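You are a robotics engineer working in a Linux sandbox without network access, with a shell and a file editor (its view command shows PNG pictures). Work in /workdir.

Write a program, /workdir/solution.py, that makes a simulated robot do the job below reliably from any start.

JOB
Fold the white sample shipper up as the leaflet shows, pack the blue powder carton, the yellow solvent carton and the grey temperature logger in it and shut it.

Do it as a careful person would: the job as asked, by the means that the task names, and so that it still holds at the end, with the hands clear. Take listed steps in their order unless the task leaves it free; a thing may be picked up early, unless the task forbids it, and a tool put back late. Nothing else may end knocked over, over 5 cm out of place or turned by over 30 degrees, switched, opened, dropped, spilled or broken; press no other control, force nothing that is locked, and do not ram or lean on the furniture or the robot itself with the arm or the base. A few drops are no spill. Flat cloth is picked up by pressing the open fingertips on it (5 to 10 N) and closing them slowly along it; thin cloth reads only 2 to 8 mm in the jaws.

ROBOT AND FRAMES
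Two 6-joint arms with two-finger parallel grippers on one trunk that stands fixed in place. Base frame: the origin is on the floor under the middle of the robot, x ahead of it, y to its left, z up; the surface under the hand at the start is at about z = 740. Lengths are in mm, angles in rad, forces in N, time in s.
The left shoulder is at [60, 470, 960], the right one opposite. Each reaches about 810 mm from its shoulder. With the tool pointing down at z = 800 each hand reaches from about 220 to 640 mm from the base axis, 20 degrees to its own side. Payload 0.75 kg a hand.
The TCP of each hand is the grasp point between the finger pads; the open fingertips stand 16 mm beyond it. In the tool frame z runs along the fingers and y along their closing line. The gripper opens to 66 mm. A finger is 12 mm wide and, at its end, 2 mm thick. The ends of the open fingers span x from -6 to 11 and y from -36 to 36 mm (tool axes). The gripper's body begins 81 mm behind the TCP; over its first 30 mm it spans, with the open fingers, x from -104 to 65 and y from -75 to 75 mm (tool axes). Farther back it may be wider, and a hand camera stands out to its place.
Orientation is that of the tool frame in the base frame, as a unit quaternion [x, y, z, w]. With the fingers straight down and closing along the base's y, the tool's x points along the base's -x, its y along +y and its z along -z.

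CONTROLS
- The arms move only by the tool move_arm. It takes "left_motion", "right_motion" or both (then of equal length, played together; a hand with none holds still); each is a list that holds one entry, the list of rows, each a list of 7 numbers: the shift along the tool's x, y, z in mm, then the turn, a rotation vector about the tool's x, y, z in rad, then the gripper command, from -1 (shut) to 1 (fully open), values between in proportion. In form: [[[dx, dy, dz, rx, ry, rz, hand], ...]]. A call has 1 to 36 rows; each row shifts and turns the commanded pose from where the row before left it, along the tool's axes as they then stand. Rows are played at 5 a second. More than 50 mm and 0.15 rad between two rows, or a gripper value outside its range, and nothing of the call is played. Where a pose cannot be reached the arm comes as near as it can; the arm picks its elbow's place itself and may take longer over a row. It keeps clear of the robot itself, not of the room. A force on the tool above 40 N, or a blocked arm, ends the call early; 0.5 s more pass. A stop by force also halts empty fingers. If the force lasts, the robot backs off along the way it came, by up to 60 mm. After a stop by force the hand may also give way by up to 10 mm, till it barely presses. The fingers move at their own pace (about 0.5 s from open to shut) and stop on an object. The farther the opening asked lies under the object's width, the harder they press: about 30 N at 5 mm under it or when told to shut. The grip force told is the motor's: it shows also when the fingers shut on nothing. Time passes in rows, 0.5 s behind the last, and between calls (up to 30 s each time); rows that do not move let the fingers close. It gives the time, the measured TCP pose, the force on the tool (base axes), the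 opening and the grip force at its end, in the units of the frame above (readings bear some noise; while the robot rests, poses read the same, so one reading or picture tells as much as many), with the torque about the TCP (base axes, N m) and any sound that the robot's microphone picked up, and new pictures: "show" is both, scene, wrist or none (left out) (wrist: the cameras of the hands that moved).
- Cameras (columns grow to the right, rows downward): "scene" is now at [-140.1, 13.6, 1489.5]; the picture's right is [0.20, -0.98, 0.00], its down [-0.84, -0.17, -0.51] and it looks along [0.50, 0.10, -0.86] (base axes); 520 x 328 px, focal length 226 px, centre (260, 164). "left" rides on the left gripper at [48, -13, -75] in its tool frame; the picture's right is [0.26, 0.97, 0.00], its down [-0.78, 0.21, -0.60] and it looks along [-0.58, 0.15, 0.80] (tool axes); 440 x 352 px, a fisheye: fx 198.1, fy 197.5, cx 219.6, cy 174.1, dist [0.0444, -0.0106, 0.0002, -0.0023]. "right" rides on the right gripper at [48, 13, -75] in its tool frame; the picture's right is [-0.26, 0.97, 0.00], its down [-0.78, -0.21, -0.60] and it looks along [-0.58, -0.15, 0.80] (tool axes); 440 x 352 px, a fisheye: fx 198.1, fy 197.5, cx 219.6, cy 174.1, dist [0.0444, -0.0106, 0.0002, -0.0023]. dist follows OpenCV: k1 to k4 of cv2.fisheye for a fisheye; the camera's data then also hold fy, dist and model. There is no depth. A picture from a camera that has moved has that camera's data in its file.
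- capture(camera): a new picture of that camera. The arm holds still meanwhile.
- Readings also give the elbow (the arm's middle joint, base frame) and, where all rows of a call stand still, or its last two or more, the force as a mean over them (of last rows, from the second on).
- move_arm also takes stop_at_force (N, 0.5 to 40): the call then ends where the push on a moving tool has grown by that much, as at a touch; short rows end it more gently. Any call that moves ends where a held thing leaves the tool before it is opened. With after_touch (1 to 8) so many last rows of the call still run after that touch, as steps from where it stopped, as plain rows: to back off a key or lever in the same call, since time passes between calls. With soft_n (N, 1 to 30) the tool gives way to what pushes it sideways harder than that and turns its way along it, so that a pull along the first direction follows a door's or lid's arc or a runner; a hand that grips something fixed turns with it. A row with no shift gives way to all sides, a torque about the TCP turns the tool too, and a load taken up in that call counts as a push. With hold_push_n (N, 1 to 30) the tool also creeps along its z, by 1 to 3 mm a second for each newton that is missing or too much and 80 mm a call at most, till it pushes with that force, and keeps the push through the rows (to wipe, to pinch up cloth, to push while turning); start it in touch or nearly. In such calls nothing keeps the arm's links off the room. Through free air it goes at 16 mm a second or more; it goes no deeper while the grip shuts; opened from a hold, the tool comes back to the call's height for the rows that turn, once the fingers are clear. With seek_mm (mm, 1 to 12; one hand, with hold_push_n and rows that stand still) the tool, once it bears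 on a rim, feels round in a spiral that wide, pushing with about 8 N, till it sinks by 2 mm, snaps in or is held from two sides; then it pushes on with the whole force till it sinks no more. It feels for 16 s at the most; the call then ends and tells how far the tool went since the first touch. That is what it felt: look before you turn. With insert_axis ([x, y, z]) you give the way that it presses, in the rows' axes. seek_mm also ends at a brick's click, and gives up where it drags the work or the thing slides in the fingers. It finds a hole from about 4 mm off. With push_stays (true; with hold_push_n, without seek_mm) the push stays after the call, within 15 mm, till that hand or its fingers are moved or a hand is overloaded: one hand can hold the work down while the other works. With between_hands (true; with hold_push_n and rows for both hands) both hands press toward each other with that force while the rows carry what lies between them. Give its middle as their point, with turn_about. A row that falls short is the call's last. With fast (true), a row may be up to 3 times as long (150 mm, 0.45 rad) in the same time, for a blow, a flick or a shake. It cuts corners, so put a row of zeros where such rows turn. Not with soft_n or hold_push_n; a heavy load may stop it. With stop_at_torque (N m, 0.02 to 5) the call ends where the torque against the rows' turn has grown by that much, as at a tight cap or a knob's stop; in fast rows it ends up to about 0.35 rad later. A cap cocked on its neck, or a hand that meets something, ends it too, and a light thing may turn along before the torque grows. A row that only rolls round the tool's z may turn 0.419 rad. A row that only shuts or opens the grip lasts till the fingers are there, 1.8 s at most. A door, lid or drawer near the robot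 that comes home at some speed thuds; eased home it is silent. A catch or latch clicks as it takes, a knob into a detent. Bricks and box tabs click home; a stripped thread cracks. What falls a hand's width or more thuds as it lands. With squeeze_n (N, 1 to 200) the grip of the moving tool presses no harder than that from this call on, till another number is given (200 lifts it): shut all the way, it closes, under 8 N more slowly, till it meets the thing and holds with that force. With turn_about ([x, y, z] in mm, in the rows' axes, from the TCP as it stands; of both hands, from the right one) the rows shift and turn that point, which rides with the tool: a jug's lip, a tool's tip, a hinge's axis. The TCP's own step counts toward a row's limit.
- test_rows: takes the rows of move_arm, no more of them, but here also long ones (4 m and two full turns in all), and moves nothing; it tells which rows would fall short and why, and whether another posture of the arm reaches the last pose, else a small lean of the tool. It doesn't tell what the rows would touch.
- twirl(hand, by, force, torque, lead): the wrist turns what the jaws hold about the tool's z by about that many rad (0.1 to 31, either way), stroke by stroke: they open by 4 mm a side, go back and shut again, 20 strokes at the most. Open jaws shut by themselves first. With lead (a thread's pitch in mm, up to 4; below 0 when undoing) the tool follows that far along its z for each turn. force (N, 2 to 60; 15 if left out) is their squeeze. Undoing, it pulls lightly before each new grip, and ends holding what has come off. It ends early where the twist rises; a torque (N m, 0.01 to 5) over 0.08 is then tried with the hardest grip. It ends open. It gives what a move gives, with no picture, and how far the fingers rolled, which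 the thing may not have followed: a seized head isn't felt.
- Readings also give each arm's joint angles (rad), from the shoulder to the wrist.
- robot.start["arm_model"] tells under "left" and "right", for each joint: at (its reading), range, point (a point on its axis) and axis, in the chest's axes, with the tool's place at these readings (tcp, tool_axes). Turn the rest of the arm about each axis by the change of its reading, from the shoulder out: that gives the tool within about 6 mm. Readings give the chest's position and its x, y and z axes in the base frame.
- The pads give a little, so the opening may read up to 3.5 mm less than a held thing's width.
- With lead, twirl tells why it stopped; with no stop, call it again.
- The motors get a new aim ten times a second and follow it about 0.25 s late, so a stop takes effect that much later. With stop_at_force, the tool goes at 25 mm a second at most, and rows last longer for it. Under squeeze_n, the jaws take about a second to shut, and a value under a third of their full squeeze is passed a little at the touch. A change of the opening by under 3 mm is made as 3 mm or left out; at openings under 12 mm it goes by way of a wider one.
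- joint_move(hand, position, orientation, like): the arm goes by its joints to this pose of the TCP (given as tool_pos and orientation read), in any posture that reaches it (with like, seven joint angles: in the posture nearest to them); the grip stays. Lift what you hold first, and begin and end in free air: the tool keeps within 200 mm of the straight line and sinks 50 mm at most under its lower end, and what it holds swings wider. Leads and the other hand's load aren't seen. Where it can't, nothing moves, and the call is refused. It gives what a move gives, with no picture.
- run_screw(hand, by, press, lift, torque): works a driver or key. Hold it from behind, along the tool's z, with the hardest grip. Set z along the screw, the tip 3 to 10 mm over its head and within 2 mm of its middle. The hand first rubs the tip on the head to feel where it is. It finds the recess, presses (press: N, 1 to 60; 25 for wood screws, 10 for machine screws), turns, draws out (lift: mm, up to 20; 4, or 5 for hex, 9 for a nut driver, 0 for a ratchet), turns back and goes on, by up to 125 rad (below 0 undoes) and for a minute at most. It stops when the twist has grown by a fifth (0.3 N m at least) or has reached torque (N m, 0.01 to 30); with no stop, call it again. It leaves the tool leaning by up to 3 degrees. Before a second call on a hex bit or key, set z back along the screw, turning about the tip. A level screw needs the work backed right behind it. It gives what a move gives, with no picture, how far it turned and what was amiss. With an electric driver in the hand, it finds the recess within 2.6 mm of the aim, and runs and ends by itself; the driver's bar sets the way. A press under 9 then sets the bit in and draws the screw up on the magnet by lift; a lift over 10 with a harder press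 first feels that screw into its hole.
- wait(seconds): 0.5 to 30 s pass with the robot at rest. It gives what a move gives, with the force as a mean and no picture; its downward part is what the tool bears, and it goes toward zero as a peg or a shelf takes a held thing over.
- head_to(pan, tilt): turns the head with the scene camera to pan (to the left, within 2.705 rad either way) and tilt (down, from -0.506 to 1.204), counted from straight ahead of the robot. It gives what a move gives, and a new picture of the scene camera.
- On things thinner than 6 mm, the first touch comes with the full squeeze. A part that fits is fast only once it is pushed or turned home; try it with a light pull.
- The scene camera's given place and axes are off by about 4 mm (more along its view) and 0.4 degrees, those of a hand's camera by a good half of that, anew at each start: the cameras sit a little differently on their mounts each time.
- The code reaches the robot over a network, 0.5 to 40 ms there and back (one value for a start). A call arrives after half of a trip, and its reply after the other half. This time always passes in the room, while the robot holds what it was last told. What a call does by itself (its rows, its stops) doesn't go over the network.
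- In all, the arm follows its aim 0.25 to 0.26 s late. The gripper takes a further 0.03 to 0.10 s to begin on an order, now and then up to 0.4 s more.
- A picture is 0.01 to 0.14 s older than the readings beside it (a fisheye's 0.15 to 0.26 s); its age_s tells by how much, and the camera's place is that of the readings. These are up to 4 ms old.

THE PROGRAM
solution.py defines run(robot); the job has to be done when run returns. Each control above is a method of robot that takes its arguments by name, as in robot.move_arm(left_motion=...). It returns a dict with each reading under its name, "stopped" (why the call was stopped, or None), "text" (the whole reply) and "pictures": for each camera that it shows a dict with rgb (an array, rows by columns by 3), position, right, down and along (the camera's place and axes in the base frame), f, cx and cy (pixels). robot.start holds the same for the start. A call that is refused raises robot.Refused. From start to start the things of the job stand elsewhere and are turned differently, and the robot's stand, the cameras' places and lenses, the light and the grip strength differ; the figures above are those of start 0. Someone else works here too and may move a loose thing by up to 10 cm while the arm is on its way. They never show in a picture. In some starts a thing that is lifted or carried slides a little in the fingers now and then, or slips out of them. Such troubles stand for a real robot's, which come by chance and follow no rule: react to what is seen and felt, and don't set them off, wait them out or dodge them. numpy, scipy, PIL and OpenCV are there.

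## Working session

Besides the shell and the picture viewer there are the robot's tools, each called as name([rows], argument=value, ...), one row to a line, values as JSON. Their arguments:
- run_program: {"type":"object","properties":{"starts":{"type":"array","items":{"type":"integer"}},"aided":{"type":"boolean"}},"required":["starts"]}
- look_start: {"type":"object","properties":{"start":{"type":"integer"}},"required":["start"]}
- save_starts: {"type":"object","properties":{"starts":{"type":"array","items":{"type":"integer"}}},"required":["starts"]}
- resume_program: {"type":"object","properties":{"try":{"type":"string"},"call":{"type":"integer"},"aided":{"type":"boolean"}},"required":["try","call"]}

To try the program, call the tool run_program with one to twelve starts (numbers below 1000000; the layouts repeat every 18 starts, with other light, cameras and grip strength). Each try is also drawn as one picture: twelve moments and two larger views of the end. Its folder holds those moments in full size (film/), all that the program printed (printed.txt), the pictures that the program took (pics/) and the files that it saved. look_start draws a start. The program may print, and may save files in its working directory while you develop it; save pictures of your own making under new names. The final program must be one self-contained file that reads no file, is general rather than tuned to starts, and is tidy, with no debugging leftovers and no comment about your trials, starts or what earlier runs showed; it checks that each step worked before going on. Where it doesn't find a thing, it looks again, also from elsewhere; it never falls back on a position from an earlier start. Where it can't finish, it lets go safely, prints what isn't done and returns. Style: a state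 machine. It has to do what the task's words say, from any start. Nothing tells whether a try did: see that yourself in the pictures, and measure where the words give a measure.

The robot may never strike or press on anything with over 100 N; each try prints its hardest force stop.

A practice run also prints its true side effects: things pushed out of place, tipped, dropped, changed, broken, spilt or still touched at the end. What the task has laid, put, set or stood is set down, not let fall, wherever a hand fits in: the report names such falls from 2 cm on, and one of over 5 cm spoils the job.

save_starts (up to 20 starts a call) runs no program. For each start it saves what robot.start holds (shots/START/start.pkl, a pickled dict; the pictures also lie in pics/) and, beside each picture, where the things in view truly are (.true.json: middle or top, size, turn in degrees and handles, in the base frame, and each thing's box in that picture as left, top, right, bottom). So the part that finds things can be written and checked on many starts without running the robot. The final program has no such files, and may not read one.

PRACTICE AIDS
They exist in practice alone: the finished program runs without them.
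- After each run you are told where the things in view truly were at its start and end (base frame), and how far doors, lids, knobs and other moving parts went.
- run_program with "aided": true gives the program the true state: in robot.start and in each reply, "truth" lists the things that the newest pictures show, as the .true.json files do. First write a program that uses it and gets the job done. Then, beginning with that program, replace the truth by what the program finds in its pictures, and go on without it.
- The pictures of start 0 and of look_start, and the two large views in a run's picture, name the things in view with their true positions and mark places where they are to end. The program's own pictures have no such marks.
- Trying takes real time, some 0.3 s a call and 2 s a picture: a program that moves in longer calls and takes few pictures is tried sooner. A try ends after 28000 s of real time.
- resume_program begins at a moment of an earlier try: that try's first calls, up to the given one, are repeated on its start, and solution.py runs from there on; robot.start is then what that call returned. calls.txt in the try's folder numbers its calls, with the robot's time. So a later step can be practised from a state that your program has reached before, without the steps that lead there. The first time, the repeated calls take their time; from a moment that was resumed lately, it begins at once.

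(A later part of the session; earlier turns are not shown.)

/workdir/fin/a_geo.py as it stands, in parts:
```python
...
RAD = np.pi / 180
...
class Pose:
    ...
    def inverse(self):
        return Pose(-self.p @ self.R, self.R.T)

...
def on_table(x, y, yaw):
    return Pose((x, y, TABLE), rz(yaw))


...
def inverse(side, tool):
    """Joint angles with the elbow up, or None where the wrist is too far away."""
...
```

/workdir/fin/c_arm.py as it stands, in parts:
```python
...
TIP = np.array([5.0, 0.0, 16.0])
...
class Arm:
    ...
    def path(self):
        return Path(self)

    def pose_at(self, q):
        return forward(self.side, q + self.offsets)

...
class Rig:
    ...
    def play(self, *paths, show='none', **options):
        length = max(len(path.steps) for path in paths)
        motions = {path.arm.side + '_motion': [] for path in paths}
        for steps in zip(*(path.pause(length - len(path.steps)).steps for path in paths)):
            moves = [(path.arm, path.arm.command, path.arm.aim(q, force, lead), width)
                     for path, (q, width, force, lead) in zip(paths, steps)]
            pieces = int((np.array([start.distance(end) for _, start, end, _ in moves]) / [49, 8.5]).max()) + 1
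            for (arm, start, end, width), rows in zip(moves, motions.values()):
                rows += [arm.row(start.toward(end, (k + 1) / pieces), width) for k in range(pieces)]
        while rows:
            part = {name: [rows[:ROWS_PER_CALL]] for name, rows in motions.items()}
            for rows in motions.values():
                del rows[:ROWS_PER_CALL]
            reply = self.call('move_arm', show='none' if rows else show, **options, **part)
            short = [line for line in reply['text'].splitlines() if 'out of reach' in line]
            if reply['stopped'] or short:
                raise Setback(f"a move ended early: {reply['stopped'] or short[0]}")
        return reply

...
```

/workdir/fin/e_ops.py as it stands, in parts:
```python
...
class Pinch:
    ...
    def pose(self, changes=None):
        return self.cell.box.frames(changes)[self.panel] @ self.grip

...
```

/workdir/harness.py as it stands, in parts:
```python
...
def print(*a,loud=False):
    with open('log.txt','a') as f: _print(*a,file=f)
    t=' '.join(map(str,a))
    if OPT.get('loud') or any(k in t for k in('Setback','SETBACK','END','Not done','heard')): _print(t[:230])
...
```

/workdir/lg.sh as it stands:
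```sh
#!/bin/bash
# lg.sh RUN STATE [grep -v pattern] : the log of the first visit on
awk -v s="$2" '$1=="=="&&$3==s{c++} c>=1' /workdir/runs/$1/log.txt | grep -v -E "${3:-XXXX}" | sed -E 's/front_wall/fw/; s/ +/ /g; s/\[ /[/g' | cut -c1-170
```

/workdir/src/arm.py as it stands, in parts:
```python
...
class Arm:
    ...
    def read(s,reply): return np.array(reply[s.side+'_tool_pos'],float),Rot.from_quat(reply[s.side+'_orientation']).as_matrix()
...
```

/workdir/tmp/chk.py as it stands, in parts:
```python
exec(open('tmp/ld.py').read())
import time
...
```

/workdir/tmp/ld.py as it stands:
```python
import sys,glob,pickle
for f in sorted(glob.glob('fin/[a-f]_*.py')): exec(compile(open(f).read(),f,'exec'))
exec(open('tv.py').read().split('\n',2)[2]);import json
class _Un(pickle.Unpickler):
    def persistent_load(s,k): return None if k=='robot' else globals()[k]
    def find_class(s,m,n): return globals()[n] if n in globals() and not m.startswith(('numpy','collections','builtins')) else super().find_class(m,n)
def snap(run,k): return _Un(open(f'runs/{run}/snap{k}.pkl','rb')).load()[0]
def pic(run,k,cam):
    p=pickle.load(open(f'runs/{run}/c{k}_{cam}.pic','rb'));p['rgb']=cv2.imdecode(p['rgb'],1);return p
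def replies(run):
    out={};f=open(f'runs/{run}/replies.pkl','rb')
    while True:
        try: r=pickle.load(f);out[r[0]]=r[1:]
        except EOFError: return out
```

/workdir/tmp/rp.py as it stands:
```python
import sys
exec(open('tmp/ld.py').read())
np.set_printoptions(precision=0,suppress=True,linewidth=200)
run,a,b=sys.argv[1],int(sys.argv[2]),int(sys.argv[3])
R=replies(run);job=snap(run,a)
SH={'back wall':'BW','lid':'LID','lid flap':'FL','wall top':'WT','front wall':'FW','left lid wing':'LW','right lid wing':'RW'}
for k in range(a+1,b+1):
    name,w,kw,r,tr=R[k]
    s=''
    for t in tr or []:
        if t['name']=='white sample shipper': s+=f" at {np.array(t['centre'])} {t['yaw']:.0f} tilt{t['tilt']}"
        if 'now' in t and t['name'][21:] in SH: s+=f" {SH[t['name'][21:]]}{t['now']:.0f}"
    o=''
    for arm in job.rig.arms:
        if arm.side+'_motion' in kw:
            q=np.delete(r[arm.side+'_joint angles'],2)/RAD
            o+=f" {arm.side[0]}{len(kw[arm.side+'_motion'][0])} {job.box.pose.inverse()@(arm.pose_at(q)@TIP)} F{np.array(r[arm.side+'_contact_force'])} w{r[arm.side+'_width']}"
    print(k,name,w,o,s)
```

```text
truly, at the end (base frame, mm): white sample shipper middle [376.0, 3.0, 742.0], turned -52.0 degrees; blue powder carton middle [315.0, -240.0, 755.0], turned 0.0 degrees; white sample shipper inside top [377.0, 4.0, 743.0], turned -52.0 degrees; yellow solvent carton middle [408.0, -240.0, 755.0], turned 179.0 degrees; grey temperature logger middle [495.0, -241.0, 749.0], turned 179.0 degrees; white sample shipper left lid wing middle [441.0, 178.0, 742.0], turned to 0.2 degrees (shut 90.0, open 0.0); white sample shipper left back ear middle [372.0, 137.0, 742.0], turned to 1.1 degrees (shut 90.0, open 0.0); white sample shipper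 right front ear middle [378.0, -133.0, 742.0], turned to 0.2 degrees (shut 90.0, open 0.0); white sample shipper left side middle [309.0, 88.0, 742.0], turned to 1.2 degrees (shut 90.0, open 0.0); white sample shipper inner wall middle [274.0, -78.0, 742.0], turned to 0.0 degrees (shut 90.0, open 0.0)
truly, parts that move: white sample shipper front wall turns from 90 (shut) to 0 (open) degrees: -0 at the start, -0 to -0 on the way, 0 at the end; white sample shipper wall top turns from 90 (shut) to 0 (open) degrees: -0 at the start, -0 to -0 on the way, 0 at the end; white sample shipper right side turns from 90 (shut) to 0 (open) degrees: 0 at the start, 0 to 0.6 on the way, 0.6 at the end; white sample shipper right front ear turns from 90 (shut) to 0 (open) degrees: -0 at the start, -0 to 0.2 on the way, 0.2 at the end; white sample shipper inner wall turns from 90 (shut) to 0 (open) degrees: 0 at the start, 0 to 0 on the way, 0 at the end; white sample shipper back wall turns from 90 (shut) to 0 (open) degrees: -0 at the start, -0 to 0.1 on the way, -0 at the end; white sample shipper right back ear turns from 90 (shut) to 0 (open) degrees: 0 at the start, 0 to 0.4 on the way, 0.4 at the end; white sample shipper left side turns from 90 (shut) to 0 (open) degrees: 0 at the start, 0 to 1.2 on the way, 1.2 at the end
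55 SETBACK [('sides', 1608), ('hold_down', 1209), ('route', 1180), ('solve', 800)]
Setback while raising the sides: the right arm does not reach [410. -16. 822.].
65 SETBACK [('sides', 1608), ('hold_down', 1209), ('route', 1180), ('solve', 800)]
Setback while raising the sides: the right arm does not reach [410. -16. 822.].
75 SETBACK [('sides', 1608), ('hold_down', 1209), ('route', 1180), ('solve', 800)]
Setback while raising the sides: the right arm does not reach [410. -16. 822.].
85 SETBACK [('sides', 1608), ('hold_down', 1209), ('route', 1180), ('solve', 800)]
Setback while raising the sides: the right arm does not reach [410. -16. 822.].
95 SETBACK [('sides', 1608), ('hold_down', 1209), ('route', 1180), ('solve', 800)]
END t=287 real=277 at 376 3 -52 err -4 -1 1

start 32: the program ran to its end; ended at 290 s after 100 calls; force stops 0; side effects: none; picture: runs/050_start32/film.png
truly, at the start (base frame, mm): white sample shipper middle [549.0, 216.0, 741.0], turned 0.0 degrees; blue powder carton middle [548.0, -167.0, 755.0], turned 106.0 degrees; white sample shipper inside top [549.0, 218.0, 743.0], turned 0.0 degrees; yellow solvent carton middle [494.0, -44.0, 755.0], turned -28.0 degrees; grey temperature logger middle [332.0, -15.0, 749.0], turned -72.0 degrees; white sample shipper left side middle [441.0, 215.0, 741.0], turned to 0.0 degrees (shut 90.0, open 0.0); white sample shipper left back ear middle [440.0, 295.0, 741.0], turned to 0.0 degrees (shut 90.0, open 0.0); white sample shipper left front ear middle [442.0, 132.0, 741.0], turned to -0.0 degrees (shut 90.0, open 0.0); white sample shipper left lid wing middle [450.0, 374.0, 741.0], turned to 0.0 degrees (shut 90.0, open 0.0); white sample shipper back wall middle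 [548.0, 297.0, 741.0], turned to -0.0 degrees (shut 90.0, open 0.0); white sample shipper front wall middle [550.0, 135.0, 741.0], turned to -0.0 degrees (shut 90.0, open 0.0); white sample shipper wall top middle [550.0, 110.0, 741.0], turned to -0.0 degrees (shut 90.0, open 0.0); white sample shipper lid middle [548.0, 372.0, 741.0], turned to -0.0 degrees (shut 90.0, open 0.0); white sample shipper inner wall middle [550.0, 86.0, 741.0], turned to 0.0 degrees (shut 90.0, open 0.0); white sample shipper lid flap middle [547.0, 443.0, 741.0], turned to 0.0 degrees (shut 90.0, open 0.0); white sample shipper right side middle [657.0, 217.0, 741.0], turned to 0.0 degrees (shut 90.0, open 0.0)
truly, at the end (base frame, mm): white sample shipper middle [399.0, -1.0, 742.0], turned -55.0 degrees; blue powder carton middle [307.0, -242.0, 755.0], turned -179.0 degrees; white sample shipper inside top [401.0, 0.0, 743.0], turned -55.0 degrees; yellow solvent carton middle [398.0, -242.0, 755.0], turned 0.0 degrees; grey temperature logger middle [489.0, -243.0, 749.0], turned 1.0 degrees; white sample shipper right front ear middle [393.0, -137.0, 742.0], turned to 0.3 degrees (shut 90.0, open 0.0); white sample shipper left lid wing middle [474.0, 170.0, 742.0], turned to 1.4 degrees (shut 90.0, open 0.0); white sample shipper left back ear middle [404.0, 133.0, 742.0], turned to 0.3 degrees (shut 90.0, open 0.0)
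truly, parts that move: white sample shipper left side turns from 90 (shut) to 0 (open) degrees: 0 at the start, 0 to 0.5 on the way, 0.5 at the end; white sample shipper left back ear turns from 90 (shut) to 0 (open) degrees: 0 at the start, 0 to 0.3 on the way, 0.3 at the end; white sample shipper left front ear turns from 90 (shut) to 0 (open) degrees: -0 at the start, -0 to -0 on the way, 0 at the end; white sample shipper left lid wing turns from 90 (shut) to 0 (open) degrees: 0 at the start, 0 to 1.5 on the way, 1.4 at the end; white sample shipper back wall turns from 90 (shut) to 0 (open) degrees: -0 at the start, -0 to 0.1 on the way, -0 at the end; white sample shipper front wall turns from 90 (shut) to 0 (open) degrees: -0 at the start, -0 to 0.3 on the way, 0.1 at the end; white sample shipper wall top turns from 90 (shut) to 0 (open) degrees: -0 at the start, -0 to -0 on the way, -0 at the end; white sample shipper lid turns from 90 (shut) to 0 (open) degrees: -0 at the start, -0.1 to 0.1 on the way, 0 at the end
60 SETBACK [('sides', 1608), ('hold_down', 1209), ('route', 1180), ('solve', 800)]
Setback while raising the sides: the right arm does not reach [438. -25. 822.].
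70 SETBACK [('sides', 1608), ('hold_down', 1209), ('route', 1180), ('solve', 800)]
Setback while raising the sides: the right arm does not reach [438. -25. 822.].
80 SETBACK [('sides', 1608), ('hold_down', 1209), ('route', 1180), ('solve', 800)]
Setback while raising the sides: the right arm does not reach [438. -25. 822.].
90 SETBACK [('sides', 1608), ('hold_down', 1209), ('route', 1180), ('solve', 800)]
Setback while raising the sides: the right arm does not reach [439. -25. 822.].
100 SETBACK [('sides', 1608), ('hold_down', 1209), ('route', 1180), ('solve', 800)]
END t=290 real=276 at 399 -1 -55 err 3 -3 -0

start 17: the program ran to its end; ended at 800 s after 256 calls; force stops 0; side effects: shipper is still touched; shipper right front ear is still touched; picture: runs/050_start17/film.png
truly, at the start (base frame, mm): white sample shipper middle [320.0, 231.0, 741.0], turned -84.0 degrees; blue powder carton middle [241.0, -142.0, 755.0], turned 34.0 degrees; white sample shipper inside top [322.0, 231.0, 743.0], turned -84.0 degrees; yellow solvent carton middle [456.0, -21.0, 755.0], turned 104.0 degrees; grey temperature logger middle [318.0, 14.0, 749.0], turned -83.0 degrees; white sample shipper left back ear middle [388.0, 347.0, 741.0], turned to 0.0 degrees (shut 90.0, open 0.0); white sample shipper right side middle [332.0, 123.0, 741.0], turned to 0.0 degrees (shut 90.0, open 0.0); white sample shipper left lid wing middle [468.0, 345.0, 741.0], turned to 0.0 degrees (shut 90.0, open 0.0); white sample shipper back wall middle [400.0, 240.0, 741.0], turned to -0.0 degrees (shut 90.0, open 0.0); white sample shipper left side middle [308.0, 338.0, 741.0], turned to 0.0 degrees (shut 90.0, open 0.0); white sample shipper right back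 ear middle [411.0, 132.0, 741.0], turned to 0.0 degrees (shut 90.0, open 0.0); white sample shipper right front ear middle [249.0, 115.0, 741.0], turned to -0.0 degrees (shut 90.0, open 0.0); white sample shipper lid middle [475.0, 248.0, 741.0], turned to -0.0 degrees (shut 90.0, open 0.0); white sample shipper lid flap middle [546.0, 255.0, 741.0], turned to 0.0 degrees (shut 90.0, open 0.0); white sample shipper right lid wing middle [488.0, 151.0, 741.0], turned to 0.0 degrees (shut 90.0, open 0.0); white sample shipper left front ear middle [226.0, 329.0, 741.0], turned to -0.0 degrees (shut 90.0, open 0.0)
truly, at the end (base frame, mm): white sample shipper middle [371.0, 35.0, 741.0], turned 0.0 degrees; blue powder carton middle [309.0, -243.0, 755.0], turned 0.0 degrees; white sample shipper inside top [371.0, 37.0, 743.0], turned 0.0 degrees; yellow solvent carton middle [396.0, -244.0, 755.0], turned -179.0 degrees; grey temperature logger middle [474.0, -245.0, 749.0], turned 0.0 degrees; white sample shipper back wall middle [372.0, 116.0, 741.0], turned to 0.3 degrees (shut 90.0, open 0.0); white sample shipper right front ear middle [438.0, -21.0, 770.0], turned to 90.7 degrees (shut 90.0, open 0.0); white sample shipper front wall middle [371.0, -45.0, 749.0], turned to 19.2 degrees (shut 90.0, open 0.0); white sample shipper inner wall middle [371.0, -56.0, 778.0], turned to 75.2 degrees (shut 90.0, open 0.0); white sample shipper left back ear middle [307.0, 93.0, 765.0], turned to 86.4 degrees (shut 90.0, open 0.0); white sample shipper wall top middle [371.0, -67.0, 759.0], turned to 32.2 degrees (shut 90.0, open 0.0); white sample shipper right back ear middle [442.0, 92.0, 769.0], turned to 86.9 degrees (shut 90.0, open 0.0); white sample shipper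 right side middle [465.0, 35.0, 762.0], turned to 72.0 degrees (shut 90.0, open 0.0); white sample shipper left front ear middle [309.0, -21.0, 766.0], turned to 88.3 degrees (shut 90.0, open 0.0); white sample shipper left side middle [283.0, 36.0, 763.0], turned to 83.8 degrees (shut 90.0, open 0.0); white sample shipper lid middle [372.0, 191.0, 742.0], turned to -0.0 degrees (shut 90.0, open 0.0)
truly, parts that move: white sample shipper left back ear turns from 90 (shut) to 0 (open) degrees: 0 at the start, -17.4 to 150.1 on the way, 86.4 at the end; white sample shipper right side turns from 90 (shut) to 0 (open) degrees: 0 at the start, 0 to 140.2 on the way, 72 at the end; white sample shipper left lid wing turns from 90 (shut) to 0 (open) degrees: 0 at the start, 0 to 1.4 on the way, 1.4 at the end; white sample shipper back wall turns from 90 (shut) to 0 (open) degrees: -0 at the start, -2.3 to 1.3 on the way, 0.3 at the end; white sample shipper left side turns from 90 (shut) to 0 (open) degrees: 0 at the start, 0 to 142.3 on the way, 83.8 at the end; white sample shipper right back ear turns from 90 (shut) to 0 (open) degrees: 0 at the start, -12.1 to 151 on the way, 86.9 at the end; white sample shipper right front ear turns from 90 (shut) to 0 (open) degrees: -0 at the start, -12.1 to 151.3 on the way, 90.7 at the end; white sample shipper lid turns from 90 (shut) to 0 (open) degrees: -0 at the start, -0.3 to 1.6 on the way, -0 at the end
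180 SETBACK [('lock', 1723)]
Setback while locking the inner wall: the tabs have not clicked home.
196 SETBACK [('front_wall', 1693)]
Setback while raising the front wall: the inner wall is not folded against the front wall.
218 SETBACK [('front_wall', 1693)]
Setback while raising the front wall: the inner wall is not folded against the front wall.
234 SETBACK [('front_wall', 1693)]
Setback while raising the front wall: the inner wall is not folded against the front wall.
256 SETBACK [('front_wall', 1693)]
END t=800 real=661 at 371 35 0 err 5 4 0 LS84(-2) RS72(+2) LFE88(+1) RBE87(+1) LBE86(+1) RFE91(-3) FW19(-4) WT32(+13) IW75(-13)

start 29: the program ran to its end; ended at 767 s after 236 calls; force stops 0; side effects: none; picture: runs/050_start29/film.png
truly, at the start (base frame, mm): white sample shipper middle [456.0, 329.0, 741.0], turned -158.0 degrees; blue powder carton middle [469.0, -49.0, 755.0], turned -103.0 degrees; white sample shipper inside top [457.0, 327.0, 743.0], turned -158.0 degrees; yellow solvent carton middle [369.0, 71.0, 755.0], turned 96.0 degrees; grey temperature logger middle [268.0, -38.0, 749.0], turned 99.0 degrees; white sample shipper front wall middle [426.0, 404.0, 741.0], turned to -0.0 degrees (shut 90.0, open 0.0); white sample shipper wall top middle [416.0, 427.0, 741.0], turned to -0.0 degrees (shut 90.0, open 0.0); white sample shipper right side middle [356.0, 288.0, 741.0], turned to 0.0 degrees (shut 90.0, open 0.0); white sample shipper right front ear middle [325.0, 365.0, 741.0], turned to -0.0 degrees (shut 90.0, open 0.0); white sample shipper inner wall middle [407.0, 449.0, 741.0], turned to 0.0 degrees (shut 90.0, open 0.0); white sample shipper back wall middle [487.0, 254.0, 741.0], turned to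 -0.0 degrees (shut 90.0, open 0.0); white sample shipper left side middle [556.0, 370.0, 741.0], turned to 0.0 degrees (shut 90.0, open 0.0); white sample shipper left front ear middle [525.0, 446.0, 741.0], turned to -0.0 degrees (shut 90.0, open 0.0); white sample shipper right back ear middle [387.0, 214.0, 741.0], turned to 0.0 degrees (shut 90.0, open 0.0); white sample shipper left back ear middle [586.0, 295.0, 741.0], turned to 0.0 degrees (shut 90.0, open 0.0); white sample shipper lid middle [515.0, 184.0, 741.0], turned to -0.0 degrees (shut 90.0, open 0.0)
truly, at the end (base frame, mm): white sample shipper inside top [381.0, -36.0, 743.0], turned 0.0 degrees; white sample shipper wall top middle [381.0, -94.0, 785.0], turned to 85.5 degrees (shut 90.0, open 0.0); white sample shipper front wall middle [381.0, -97.0, 763.0], turned to 89.3 degrees (shut 90.0, open 0.0); white sample shipper inner wall middle [381.0, -90.0, 764.0], turned to 93.5 degrees (shut 90.0, open 0.0); white sample shipper lid flap middle [381.0, -86.0, 767.0], turned to 86.8 degrees (shut 90.0, open 0.0)
truly, parts that move: white sample shipper front wall turns from 90 (shut) to 0 (open) degrees: -0 at the start, -1.7 to 90.5 on the way, 89.3 at the end; white sample shipper wall top turns from 90 (shut) to 0 (open) degrees: -0 at the start, -0.5 to 98.2 on the way, 85.5 at the end; white sample shipper right side turns from 90 (shut) to 0 (open) degrees: 0 at the start, 0 to 140.7 on the way, 89.1 at the end; white sample shipper right front ear turns from 90 (shut) to 0 (open) degrees: -0 at the start, -13.2 to 151.2 on the way, 89.6 at the end; white sample shipper inner wall turns from 90 (shut) to 0 (open) degrees: 0 at the start, 0 to 109.6 on the way, 93.5 at the end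; white sample shipper back wall turns from 90 (shut) to 0 (open) degrees: -0 at the start, -3.1 to 90.6 on the way, 87.6 at the end; white sample shipper left side turns from 90 (shut) to 0 (open) degrees: 0 at the start, 0 to 146.6 on the way, 89.1 at the end; white sample shipper left front ear turns from 90 (shut) to 0 (open) degrees: -0 at the start, -28 to 149.1 on the way, 89.5 at the end
162 front_wall heard: click, click
END t=767 real=661 at 381 -38 0 err 4 -2 -0 RFE90(-7) IW94(+2) WT86(-2) FW89(+2) RS89(+0) LFE90(-6) RW88(+1) RBE90(-1) BW88(-5) LS89(+4) FL87(-25) LBE90(-2) LID93(+1) LW87(+1)

start 16: the program ran to its end; ended at 312 s after 106 calls; force stops 0; side effects: none; picture: runs/050_start16/film.png
truly, at the start (base frame, mm): white sample shipper middle [462.0, 234.0, 741.0], turned -13.0 degrees; blue powder carton middle [467.0, -94.0, 755.0], turned -137.0 degrees; white sample shipper inside top [462.0, 236.0, 743.0], turned -13.0 degrees; yellow solvent carton middle [532.0, 30.0, 755.0], turned 5.0 degrees; grey temperature logger middle [465.0, -191.0, 749.0], turned 162.0 degrees; white sample shipper left side middle [356.0, 259.0, 741.0], turned to 0.0 degrees (shut 90.0, open 0.0); white sample shipper back wall middle [480.0, 313.0, 741.0], turned to -0.0 degrees (shut 90.0, open 0.0); white sample shipper left back ear middle [375.0, 337.0, 741.0], turned to 0.0 degrees (shut 90.0, open 0.0); white sample shipper front wall middle [443.0, 156.0, 741.0], turned to -0.0 degrees (shut 90.0, open 0.0); white sample shipper left front ear middle [338.0, 178.0, 741.0], turned to -0.0 degrees (shut 90.0, open 0.0); white sample shipper wall top middle [438.0, 131.0, 741.0], turned to -0.0 degrees (shut 90.0, open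 0.0); white sample shipper inner wall middle [432.0, 108.0, 741.0], turned to 0.0 degrees (shut 90.0, open 0.0); white sample shipper left lid wing middle [403.0, 411.0, 741.0], turned to 0.0 degrees (shut 90.0, open 0.0); white sample shipper lid middle [497.0, 386.0, 741.0], turned to -0.0 degrees (shut 90.0, open 0.0); white sample shipper right side middle [567.0, 210.0, 741.0], turned to 0.0 degrees (shut 90.0, open 0.0); white sample shipper right back ear middle [585.0, 288.0, 741.0], turned to 0.0 degrees (shut 90.0, open 0.0)
truly, at the end (base frame, mm): white sample shipper middle [407.0, -6.0, 742.0], turned -55.0 degrees; blue powder carton middle [415.0, -248.0, 755.0], turned -180.0 degrees; white sample shipper inside top [409.0, -5.0, 743.0], turned -55.0 degrees; yellow solvent carton middle [490.0, -249.0, 755.0], turned 0.0 degrees; grey temperature logger middle [342.0, -247.0, 749.0], turned 180.0 degrees; white sample shipper right front ear middle [401.0, -142.0, 742.0], turned to 0.2 degrees (shut 90.0, open 0.0); white sample shipper left lid wing middle [482.0, 165.0, 742.0], turned to 1.4 degrees (shut 90.0, open 0.0); white sample shipper left back ear middle [411.0, 128.0, 742.0], turned to 0.3 degrees (shut 90.0, open 0.0); white sample shipper left side middle [345.0, 83.0, 742.0], turned to 0.4 degrees (shut 90.0, open 0.0)
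truly, parts that move: white sample shipper left side turns from 90 (shut) to 0 (open) degrees: 0 at the start, 0 to 0.4 on the way, 0.4 at the end; white sample shipper back wall turns from 90 (shut) to 0 (open) degrees: -0 at the start, -0 to 0.1 on the way, -0 at the end; white sample shipper left back ear turns from 90 (shut) to 0 (open) degrees: 0 at the start, 0 to 0.3 on the way, 0.3 at the end; white sample shipper front wall turns from 90 (shut) to 0 (open) degrees: -0 at the start, -0 to 0.2 on the way, 0.1 at the end; white sample shipper left front ear turns from 90 (shut) to 0 (open) degrees: -0 at the start, -0 to -0 on the way, 0 at the end; white sample shipper wall top turns from 90 (shut) to 0 (open) degrees: -0 at the start, -0 to -0 on the way, 0 at the end; white sample shipper inner wall turns from 90 (shut) to 0 (open) degrees: 0 at the start, 0 to 0 on the way, 0 at the end; white sample shipper left lid wing turns from 90 (shut) to 0 (open) degrees: 0 at the start, 0 to 1.5 on the way, 1.4 at the end
66 SETBACK [('sides', 1608), ('hold_down', 1209), ('route', 1180), ('solve', 800)]
Setback while raising the sides: the right arm does not reach [440. -24. 822.].
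76 SETBACK [('sides', 1608), ('hold_down', 1209), ('route', 1180), ('solve', 800)]
Setback while raising the sides: the right arm does not reach [440. -24. 822.].
86 SETBACK [('sides', 1608), ('hold_down', 1209), ('route', 1180), ('solve', 800)]
Setback while raising the sides: the right arm does not reach [440. -24. 822.].
96 SETBACK [('sides', 1608), ('hold_down', 1209), ('route', 1180), ('solve', 800)]
Setback while raising the sides: the right arm does not reach [440. -24. 822.].
106 SETBACK [('sides', 1608), ('hold_down', 1209), ('route', 1180), ('solve', 800)]
END t=312 real=295 at 407 -6 -55 err -4 2 0

start 12: the program ran to its end; ended at 332 s after 120 calls; force stops 0; side effects: none; picture: runs/050_start12/film.png
truly, at the start (base frame, mm): white sample shipper middle [515.0, 213.0, 741.0], turned 120.0 degrees; blue powder carton middle [406.0, -81.0, 755.0], turned 157.0 degrees; white sample shipper inside top [513.0, 213.0, 743.0], turned 120.0 degrees; yellow solvent carton middle [518.0, -163.0, 755.0], turned -64.0 degrees; grey temperature logger middle [541.0, -23.0, 749.0], turned -116.0 degrees; white sample shipper right back ear middle [392.0, 267.0, 741.0], turned to 0.0 degrees (shut 90.0, open 0.0); white sample shipper right lid wing middle [329.0, 218.0, 741.0], turned to 0.0 degrees (shut 90.0, open 0.0); white sample shipper back wall middle [445.0, 173.0, 741.0], turned to -0.0 degrees (shut 90.0, open 0.0); white sample shipper right side middle [461.0, 307.0, 741.0], turned to 0.0 degrees (shut 90.0, open 0.0); white sample shipper lid middle [380.0, 135.0, 741.0], turned to -0.0 degrees (shut 90.0, open 0.0); white sample shipper lid flap middle [318.0, 99.0, 741.0], turned to 0.0 degrees (shut 90.0, open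 0.0); white sample shipper right front ear middle [532.0, 348.0, 741.0], turned to -0.0 degrees (shut 90.0, open 0.0); white sample shipper front wall middle [585.0, 254.0, 741.0], turned to -0.0 degrees (shut 90.0, open 0.0); white sample shipper left back ear middle [500.0, 80.0, 741.0], turned to 0.0 degrees (shut 90.0, open 0.0); white sample shipper left lid wing middle [426.0, 49.0, 741.0], turned to 0.0 degrees (shut 90.0, open 0.0); white sample shipper wall top middle [606.0, 266.0, 741.0], turned to -0.0 degrees (shut 90.0, open 0.0)
truly, at the end (base frame, mm): white sample shipper middle [402.0, 0.0, 742.0], turned -55.0 degrees; blue powder carton middle [405.0, -250.0, 755.0], turned 180.0 degrees; white sample shipper inside top [403.0, 1.0, 743.0], turned -55.0 degrees; yellow solvent carton middle [312.0, -246.0, 755.0], turned 0.0 degrees; grey temperature logger middle [494.0, -253.0, 749.0], turned -29.0 degrees; white sample shipper left lid wing middle [477.0, 170.0, 742.0], turned to 0.8 degrees (shut 90.0, open 0.0); white sample shipper left back ear middle [406.0, 134.0, 742.0], turned to 1.1 degrees (shut 90.0, open 0.0); white sample shipper right front ear middle [395.0, -136.0, 742.0], turned to 0.0 degrees (shut 90.0, open 0.0); white sample shipper left side middle [340.0, 89.0, 742.0], turned to 0.7 degrees (shut 90.0, open 0.0)
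truly, parts that move: white sample shipper right back ear turns from 90 (shut) to 0 (open) degrees: 0 at the start, 0 to 0.4 on the way, 0.4 at the end; white sample shipper right lid wing turns from 90 (shut) to 0 (open) degrees: 0 at the start, 0 to 1.3 on the way, 1.3 at the end; white sample shipper back wall turns from 90 (shut) to 0 (open) degrees: -0 at the start, -0.1 to 0.3 on the way, -0 at the end; white sample shipper right side turns from 90 (shut) to 0 (open) degrees: 0 at the start, 0 to 0.6 on the way, 0.6 at the end; white sample shipper lid turns from 90 (shut) to 0 (open) degrees: -0 at the start, -0.3 to 0.2 on the way, 0 at the end; white sample shipper lid flap turns from 90 (shut) to 0 (open) degrees: 0 at the start, 0 to 0.6 on the way, 0.6 at the end; white sample shipper right front ear turns from 90 (shut) to 0 (open) degrees: -0 at the start, -0 to 0.1 on the way, 0 at the end; white sample shipper front wall turns from 90 (shut) to 0 (open) degrees: -0 at the start, -0.1 to 0.2 on the way, -0 at the end
80 SETBACK [('sides', 1608), ('hold_down', 1209), ('route', 1180), ('solve', 800)]
Setback while raising the sides: the right arm does not reach [438. -17. 822.].
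90 SETBACK [('sides', 1608), ('hold_down', 1209), ('route', 1180), ('solve', 800)]
Setback while raising the sides: the right arm does not reach [438. -17. 822.].
100 SETBACK [('sides', 1608), ('hold_down', 1209), ('route', 1180), ('solve', 800)]
Setback while raising the sides: the right arm does not reach [438. -17. 822.].
110 SETBACK [('sides', 1608), ('hold_down', 1209), ('route', 1180), ('solve', 800)]
Setback while raising the sides: the right arm does not reach [438. -17. 822.].
120 SETBACK [('sides', 1608), ('hold_down', 1209), ('route', 1180), ('solve', 800)]
END t=332 real=331 at 402 0 -55 err -0 3 0
```

```bash
cd /workdir
./lg.sh 050_start17 SIDES 'miss' | head -52 | cut -c1-150; echo; grep -n "stop\|SETBACK\|Setback" runs/050_start24/log.txt | cut -c1-140 | head -12; python3 - <<'EOF'
exec(open('tmp/ld.py').read())
R=replies('050_start24')
for k,(n,w,kw,r,t) in R.items():
    if r.get('stopped') or 'out of reach' in r['text']: print(k,n,w,r.get('stopped'),r['left_contact_force'],r['right_contact_force'],r['left_tool_pos'],r['right_tool_pos'])
EOF
```

```text
== 55 SIDES t=175 real=181
56 sides.hold_down 224-0 at 327 4 -56 err 4 1 1 
58 sides.work 177-0 at 328 5 -55 err 3 1 -0 
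63 sides.work 116-43 173-0 173-0 175-0 at 330 4 -55 err 2 1 -0 LS35(-0)
67 sides.work 147-0 119-58 121-66 121-58 at 330 4 -55 err 3 2 -0 LS84(-1) LFE-5(-5) LBE-5(-0)
70 sides.hold_down 197-0 at 330 4 -55 err 2 2 -0 LFE-5(-5)
72 sides.work 190-0 at 331 3 -55 err 3 3 -0 LFE-5(-5)
77 sides.work 181-0 181-0 182-0 181-0 at 331 4 -55 err 2 3 -0 RS28(-1) LFE-5(-5)
81 sides.work 182-0 162-0 111-77 111-78 at 331 4 -55 err 3 2 0 RS82(-0) LFE-5(-5)
== 83 FRONT_EARS t=267 real=271
84 slide.stroke 261-0 at 331 5 -55 err 2 2 -0 LFE-5(-5)
88 stroke.find_box 159-0 at 357 -24 -21 err 0 1 0 
88 slide.stroke 369-0 at 357 -24 -21 err 2 2 0 
89 slide.stroke 355-0 at 357 -24 -21 err 2 2 0 
93 stroke.find_box 168-0 at 368 -30 -8 err 0 2 -0 
93 slide.stroke 369-0 at 368 -30 -8 err 2 2 -0 
94 slide.stroke 363-0 at 368 -30 -8 err 2 2 -0 
98 stroke.find_box 160-0 at 371 -32 -6 err 1 1 -0 
98 slide.stroke 380-0 at 371 -32 -6 err 3 2 -0 
99 slide.stroke 354-0 at 371 -32 -6 err 3 2 -0 
103 stroke.find_box 165-0 at 371 -33 -6 err 1 1 0 
103 slide.stroke 379-1 at 371 -33 -6 err 3 1 0 
104 slide.stroke 358-0 at 371 -33 -6 err 3 2 0 
108 stroke.find_box 162-0 at 372 -34 -5 err 1 2 0 
108 slide.stroke 374-0 at 372 -34 -5 err 2 2 0 
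109 slide.stroke 357-0 at 372 -34 -5 err 2 2 0 
113 stroke.find_box 162-0 at 371 -34 -4 err 1 2 0 
113 slide.stroke 370-0 at 371 -34 -4 err 3 2 0 
115 front_ears.hold_down 303-1 at 371 -34 -4 err 3 1 0 
117 ears.take 202-1 at 371 -34 -4 err 4 1 0 
122 ears.fold 241-0 233-0 225-0 at 371 -34 -4 err 3 2 0 LFE86(+0)
123 ears.take 343-0 at 371 -34 -4 err 3 2 0 
128 ears.fold 271-0 246-6 238-16 at 372 -34 -4 err 3 2 0 RFE87(-1)
== 130 BACK_EARS t=387 real=401
131 slide.stroke 368-0 at 372 -33 -4 err 3 2 0 
135 stroke.find_box 163-0 at 375 34 0 err 1 1 -0 
135 slide.stroke 350-0 at 375 34 0 err 2 2 -0 
137 back_ears.hold_down 339-0 at 375 34 0 err 3 1 -0 
139 ears.take 205-0 at 376 35 0 err 2 2 -0 
144 ears.fold 286-0 277-0 268-0 at 376 34 0 err 3 2 0 LBE86(-0)
145 ears.take 288-0 at 376 34 0 err 2 2 0 
150 ears.fold 280-0 262-6 254-12 at 376 34 0 err 2 3 0 RBE87(-0)
== 152 FRONT_WALL t=465 real=456
153 rock.hold_down 324-0 at 376 32 0 err 2 2 -0 
155 rock.take 222-0 at 378 35 0 err 3 1 0 
161 fw.rock 219-0 218-0 219-0 at 378 28 0 err 3 2 -0 FW19(+0)
162 fw.hold_down 225-0 at 378 28 0 err 2 2 -0 
164 fw 265-0 at 379 27 0 err 4 2 0 
== 171 LOCK t=527 real=491
172 lock.press_rim 198-0 at 377 28 0 err 4 2 -0 FW52(+37) WT33(+49) IW70(+27)
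175 lock.press_rim 191-0 at 375 27 -1 err 4 0 0 FW48(+40) WT33(+48) IW70(+26)
178 lock.press_rim 203-1 at 373 23 -1 err 4 2 -0 FW43(+45) WT33(+49) IW70(+28)

30:56 SETBACK [('sides', 1608), ('hold_down', 1210), ('line', 874), ('to', 863)]
31:Setback while raising the sides: the right arm does not reach [409. -22. 785.].
39:67 SETBACK [('sides', 1608), ('hold_down', 1210), ('line', 874), ('to', 863)]
40:Setback while raising the sides: the right arm does not reach [409. -22. 785.].
48:78 SETBACK [('sides', 1608), ('hold_down', 1210), ('line', 874), ('to', 863)]
49:Setback while raising the sides: the right arm does not reach [409. -22. 785.].
50:Setback while raising the sides: a move ended early: right hand out of reach, approached as far as the arm can: row 1 (row 1: the arm is 
58:95 SETBACK [('sides', 1608), ('hold_down', 1210), ('line', 874), ('to', 863)]
59:Setback while raising the sides: the right arm does not reach [409. -21. 785.].
67:106 SETBACK [('sides', 1608), ('hold_down', 1210), ('line', 874), ('to', 863)]
59 move_arm recover.let_go.regain None [-3.2, 0.8, -3.7] [-0.8, -0.4, 1.5] [287.7, 446.1, 1007.7] [420.6, -26.3, 882.0]
70 move_arm recover.let_go.regain None [-3.0, -0.1, -4.2] [0.2, 0.6, 0.5] [289.9, 445.4, 1007.6] [419.4, -22.7, 869.3]
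81 move_arm recover.let_go.regain None [-2.7, 0.0, -4.9] [-0.7, 0.4, 0.4] [287.9, 443.7, 1006.9] [418.7, -25.3, 865.9]
82 joint_move let_go.regain.settle stopped (right hand): the force on the tool passed its limit at 40 N (the readings are from after the stop); the commanded pose is now the measured one [-1.5, -0.5, -1.3] [-5.9, -3.8, -1.7] [288.1, 443.7, 1007.3] [483.5, -148.9, 912.6]
83 move_arm recover.withdraw None [-0.5, 0.7, -1.4] [-1.7, -0.1, -5.3] [288.1, 443.7, 1007.3] [483.2, -148.9, 894.3]
86 move_arm recover.let_go.regain None [-2.9, 0.2, -4.7] [-4.7, -1.9, -7.3] [286.5, 443.7, 1014.1] [484.7, -149.8, 901.6]
98 move_arm recover.let_go.regain None [-3.0, 0.2, -5.2] [-6.3, -3.9, 1.5] [289.0, 445.9, 1009.8] [419.4, -24.9, 871.7]
```

```bash
cd /workdir && sed -i "s/^SH=.*/SH={'back wall':'BW','wall top':'WT','front wall':'FW','inner wall':'IW','left side':'LS','right side':'RS','left front ear':'LFE','right front ear':'RFE'} if len(sys.argv)>4 else {'back wall':'BW','lid':'LID','lid flap':'FL','wall top':'WT','front wall':'FW','left lid wing':'LW','right lid wing':'RW'}/; s/    print(k,name,w,o,s)/    print(k,w,o,*sorted(s.split(' at ')[-1].split()) if 0 else (s,))/" tmp/rp.py; python3 tmp/rp.py 050_start17 152 171 f | tail -9; python3 tmp/rp.py 050_start29 143 163 f | tail -9;  ./lg.sh 050_start17 LOCK 'miss' | sed -n 5,40p | cut -c1-130; grep -h "sides.work" runs/04[57]*/log.txt runs/050_start29/log.txt | grep -o -E "err.*(LS|RS)[789][0-9]\([-+0-9]*\)" | tr '\n' ';'
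```

```text
163 front_wall.hold_down  l9 [-7. 41.  5.] F[ 1.  1. 21.] w0.0  at [379.  27. 741.] 0 tilt0 BW0 IW0 WT1 FW19 LS84 RFE87 RS83 LFE86
164 front_wall  r6 [  28. -187.   67.] F[10.  5. -6.] w0.0  at [379.  27. 741.] 0 tilt0 BW0 IW0 LS84 WT1 RS83 LFE86 FW19
165 front_wall  r35 [ 31. -57.   5.] F[-12. -14.   4.] w38.6  at [379.  27. 741.] 0 tilt0 BW0 RFE89 IW89 FW88 WT60 RS87 LFE89 LS87
166 front_wall  r10 [ 31. -64.   7.] F[15. 22. -4.] w8.3  at [379.  27. 743.] 0 tilt1 RFE90 BW1 FW90 IW119 WT61 RS88 LFE90 LS88
167 front_wall  r23 [ 30. -64.   3.] F[ 2.  3. 21.] w9.0  at [378.  26. 741.] 0 tilt0 RFE90 BW1 FW90 IW118 WT61 RS88 LFE90 LS88
168 front_wall  r4 [ 29. -64.   2.] F[-1. -0.  7.] w9.0  at [378.  27. 741.] 0 tilt0 RFE90 BW1 FW90 IW118 WT61 RS88 LFE90 LS88
169 front_wall  r7 [ 31. -63.  13.] F[ 9. 11. -5.] w65.9  at [378.  26. 741.] 0 tilt0 RFE88 BW0 FW52 IW70 WT33 RS83 LFE88 LS84
170 front_wall.lift_off  l5 [-28.  75.  45.] F[ 5. -7. -8.] w0.0 r5 [ 30. -63.  70.] F[-1. -0. -6.] w65.9  at [377.  28. 741.] 0 tilt0 IW70 WT33 BW0 RFE88 FW52 RS83 LFE88
171 front_wall.withdraw  l22 [-93. 413. 242.] F[ 1. -1. -6.] w0.0 r22 [ -93. -485.  242.] F[5. 2. 0.] w65.9  at [377.  28. 741.] 0 tilt0 BW0
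180 SETBACK [('lock', 1723)]
Setback while locking the inner wall: the tabs have not clicked home.
186 recover.find_box 145-0 at 372 20 -2 err 1 2 -0 FW41(+47) WT33(+49) IW70(+28)
191 inspect.find_box 392-0 at 372 20 -2 err 1 2 -0 FW41(+47) WT33(+49) IW70(+28)
191 recover.inspect 395-0 516-0 509-0 513-0 at 372 20 -2 err 1 2 -0 FW41(-5) WT33(+17) IW70(-12)
191 recover.inspect 515-0 at 372 20 -2 err 1 2 -0 FW41(-5) WT33(+16) IW70(-11)
== 191 LOCK t=581 real=528
== 191 FRONT_WALL t=581 real=528
192 fw.hold_down 209-0 at 372 20 -2 err 2 2 -0 FW41(-5) WT33(+15) IW70(-11)
194 fw 250-0 at 372 20 -2 err 4 1 0 FW41(-5) WT33(+14) IW70(-11)
196 SETBACK [('fw', 1693)]
Setback while raising the front wall: the inner wall is not folded against the front wall.
202 recover.find_box 157-9 at 373 -4 -4 err -3 -5 1 RS79(+3) FW20(+14) WT31(+15) IW69(-11)
207 inspect.find_box 482-5 at 373 -4 -4 err 1 1 0 FW20(+10) WT31(+12) IW69(-11)
207 recover.inspect 526-0 492-5 501-3 486-0 at 373 -4 -4 err 1 2 0 WT31(+7) IW69(-6)
207 recover.inspect 529-0 528-0 529-0 528-0 at 373 -4 -4 err 1 2 0 WT31(+5)
207 recover.inspect 534-0 at 373 -4 -4 err 1 2 0 WT31(+4)
== 207 FRONT_WALL t=636 real=562
208 slide.stroke 307-0 at 373 -4 -4 err 2 2 0 
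212 stroke.find_box 169-0 at 372 36 -1 err 1 2 0 
212 slide.stroke 364-0 at 372 36 -1 err 2 2 0 WT31(+4)
214 fw.hold_down 234-0 at 372 36 -1 err 2 2 0 WT31(+4)
216 fw 272-0 at 372 36 -1 err 3 3 1 WT31(+4)
218 SETBACK [('fw', 1693)]
Setback while raising the front wall: the inner wall is not folded against the front wall.
224 recover.find_box 200-0 at 372 20 -3 err 1 -1 0 RS76(+2) RFE82(+6) WT27(+5) IW64(+0)
229 inspect.find_box 474-0 at 372 20 -3 err 2 1 0 RFE82(+6) WT27(+4)
229 recover.inspect 476-0 494-1 491-1 458-5 at 372 20 -3 err 2 1 0 RFE82(+6) WT27(+18) IW64(-19)
229 recover.inspect 490-1 489-1 491-1 494-1 at 372 20 -3 err 2 1 0 RFE82(+5) WT27(+18) IW64(-19)
229 recover.inspect 494-1 at 372 20 -3 err 2 1 0 RFE82(+5) WT27(+18) IW64(-20)
== 229 FRONT_WALL t=707 real=603
230 fw.hold_down 201-0 at 372 20 -3 err 3 1 0 RFE82(+5) WT27(+18) IW64(-19)
232 fw 234-0 at 373 19 -3 err 3 2 0 RFE82(+4) WT27(+18) IW64(-19)
234 SETBACK [('fw', 1693)]
Setback while raising the front wall: the inner wall is not folded against the front wall.
240 recover.find_box 196-0 at 374 -9 -6 err 1 3 -1 RS73(+2) RFE88(-2) WT30(+18) IW71(-24)
err 2 -4 -0 LBE-14(+0) LS87(-1);err 1 -3 -1 RS83(-0);err 3 2 0 LBE-10(-0) LS86(-1);err 2 1 1 RS83(-0);err 5 0 -0 LFE-13(+3) LS87(-1);err 4 -1 0 RS83(-1);err 0 4 1 LBE-8(-0) LS85(-1);err 1 2 1 RS82(-1);err 2 -3 -1 LS87(-2);err 3 -3 -1 RS83(+1);err 2 2 -0 LBE-9(-0) LS85(-0);err 3 2 1 RS82(-0);err 0 4 1 LBE-12(+0) LS86(-1);err 0 3 0 RS82(-1);err 3 3 0 LBE-11(-0) LS86(-1);err 2 3 -0 LS75(+10);err 3 2 -0 LS75(+10);err 3 2 0 LS75(+10) RS83(-1);err -3 -2 -1 LS86(-1);err -1 -1 -0 RS82(-1);err 2 -3 -1 LS86(-1);err 3 -2 -1 RFE-4(-0) RS84(+1);err -1 2 -0 LBE-13(-0) LS86(-1);err -0 1 0 RS82(-1);err 4 0 0 LFE-12(+2) LS86(-1);err 4 -0 -1 RS83(-1);Traceback (most recent call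 last):
  File "/workdir/tmp/rp.py", line 5, in <module>
    R=replies(run);job=snap(run,a)
                       ~~~~^^^^^^^
  File "<string>", line 7, in snap
FileNotFoundError: [Errno 2] No such file or directory: 'runs/050_start29/snap143.pkl'
```

```bash
cd /workdir && cat > tmp/roll.py <<'EOF'
import sys
exec(open('tmp/ld.py').read())
import glob,os
SH={'wall top':'WT','front wall':'FW','inner wall':'IW','left side':'L','right side':'R'}
for run in sorted(sum((glob.glob('runs/'+p) for p in sys.argv[1:]),[])):
    run=run[5:];R=replies(run);ks=sorted(int(os.path.basename(f)[4:-4]) for f in glob.glob(f'runs/{run}/snap*.pkl'))
    A={};out=[]
    for k,(n,w,kw,r,tr) in R.items():
        for t in tr or []:
            if t['name']=='white sample shipper': P=t
            if 'now' in t and t['name'][21:] in SH: A[SH[t['name'][21:]]]=round(t['now'])
        if w.split('.')[-1] in('front_wall','roll','seat','press_rim') and 'right_motion' in kw and A.get('IW',0)>20 and 'lid' not in w and 'tucks' not in w:
            arm=snap(run,max(x for x in ks if x<k)).right
            tip=on_table(*P['centre'][:2],P['yaw']).inverse()@(arm.pose_at(np.delete(r['right_joint angles'],2)/RAD)@TIP)
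            out.append(f"y{tip[1]:.0f} z{tip[2]:.0f}/{P['centre'][2]-741:.0f} w{r['right_width']:.0f} F{A['FW']} T{A['WT']} {A['L']}{A['R']}"+'!'*r['text'].count('click'))
    print(run[4:],' | '.join(out[:int(os.environ.get('N',5))]))
EOF
python3 tmp/roll.py '047*' '050_start17' 050_start29
```

```text
start10 y-48 z12/0 w38 F88 T98 9090 | y-55 z13/1 w8 F90 T72 8888 | y-53 z3/0 w9 F90 T81 8989!! | y-53 z3/0 w9 F90 T81 8989 | y-55 z12/0 w66 F89 T80 8989
start12 y-46 z12/0 w38 F91 T98 9191 | y-51 z14/0 w8 F90 T73 8888 | y-53 z4/0 w9 F90 T81 8989!! | y-53 z3/0 w9 F90 T81 8989 | y-55 z17/0 w66 F89 T80 8989
start13 y-45 z13/0 w38 F90 T98 9191 | y-53 z17/2 w8 F90 T71 8988 | y-54 z4/0 w9 F90 T81 8989!! | y-55 z3/0 w9 F90 T81 8989 | y-55 z14/0 w66 F89 T80 8989
start3 y-50 z11/0 w38 F88 T88 8989 | y-56 z14/3 w8 F90 T71 8988 | y-57 z3/0 w9 F90 T78 8988 | y-57 z3/1 w9 F90 T78 8988 | y-58 z15/0 w66 F90 T77 8988
start4 y-51 z10/0 w39 F88 T97 9090 | y-59 z12/1 w8 F90 T72 8888 | y-60 z3/0 w9 F90 T80 8989!! | y-59 z3/0 w9 F90 T80 8989 | y-59 z14/0 w66 F89 T80 8989
start8 y-49 z10/0 w38 F88 T90 8989 | y-54 z12/1 w8 F90 T70 8888 | y-55 z3/0 w9 F90 T74 8888 | y-55 z3/0 w9 F90 T74 8888 | y-54 z15/0 w66 F90 T74 8888
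start17 y-47 z5/0 w39 F88 T60 8787 | y-54 z7/2 w8 F90 T61 8888 | y-54 z3/0 w9 F90 T61 8888 | y-54 z2/0 w9 F90 T61 8888 | y-53 z13/0 w66 F52 T33 8483
start29 y-50 z12/0 w38 F90 T98 9091 | y-55 z14/0 w8 F90 T71 8888 | y-56 z3/0 w9 F90 T81 8989!! | y-55 z3/0 w9 F90 T81 8989 | y-57 z16/0 w66 F89 T80 8989
```

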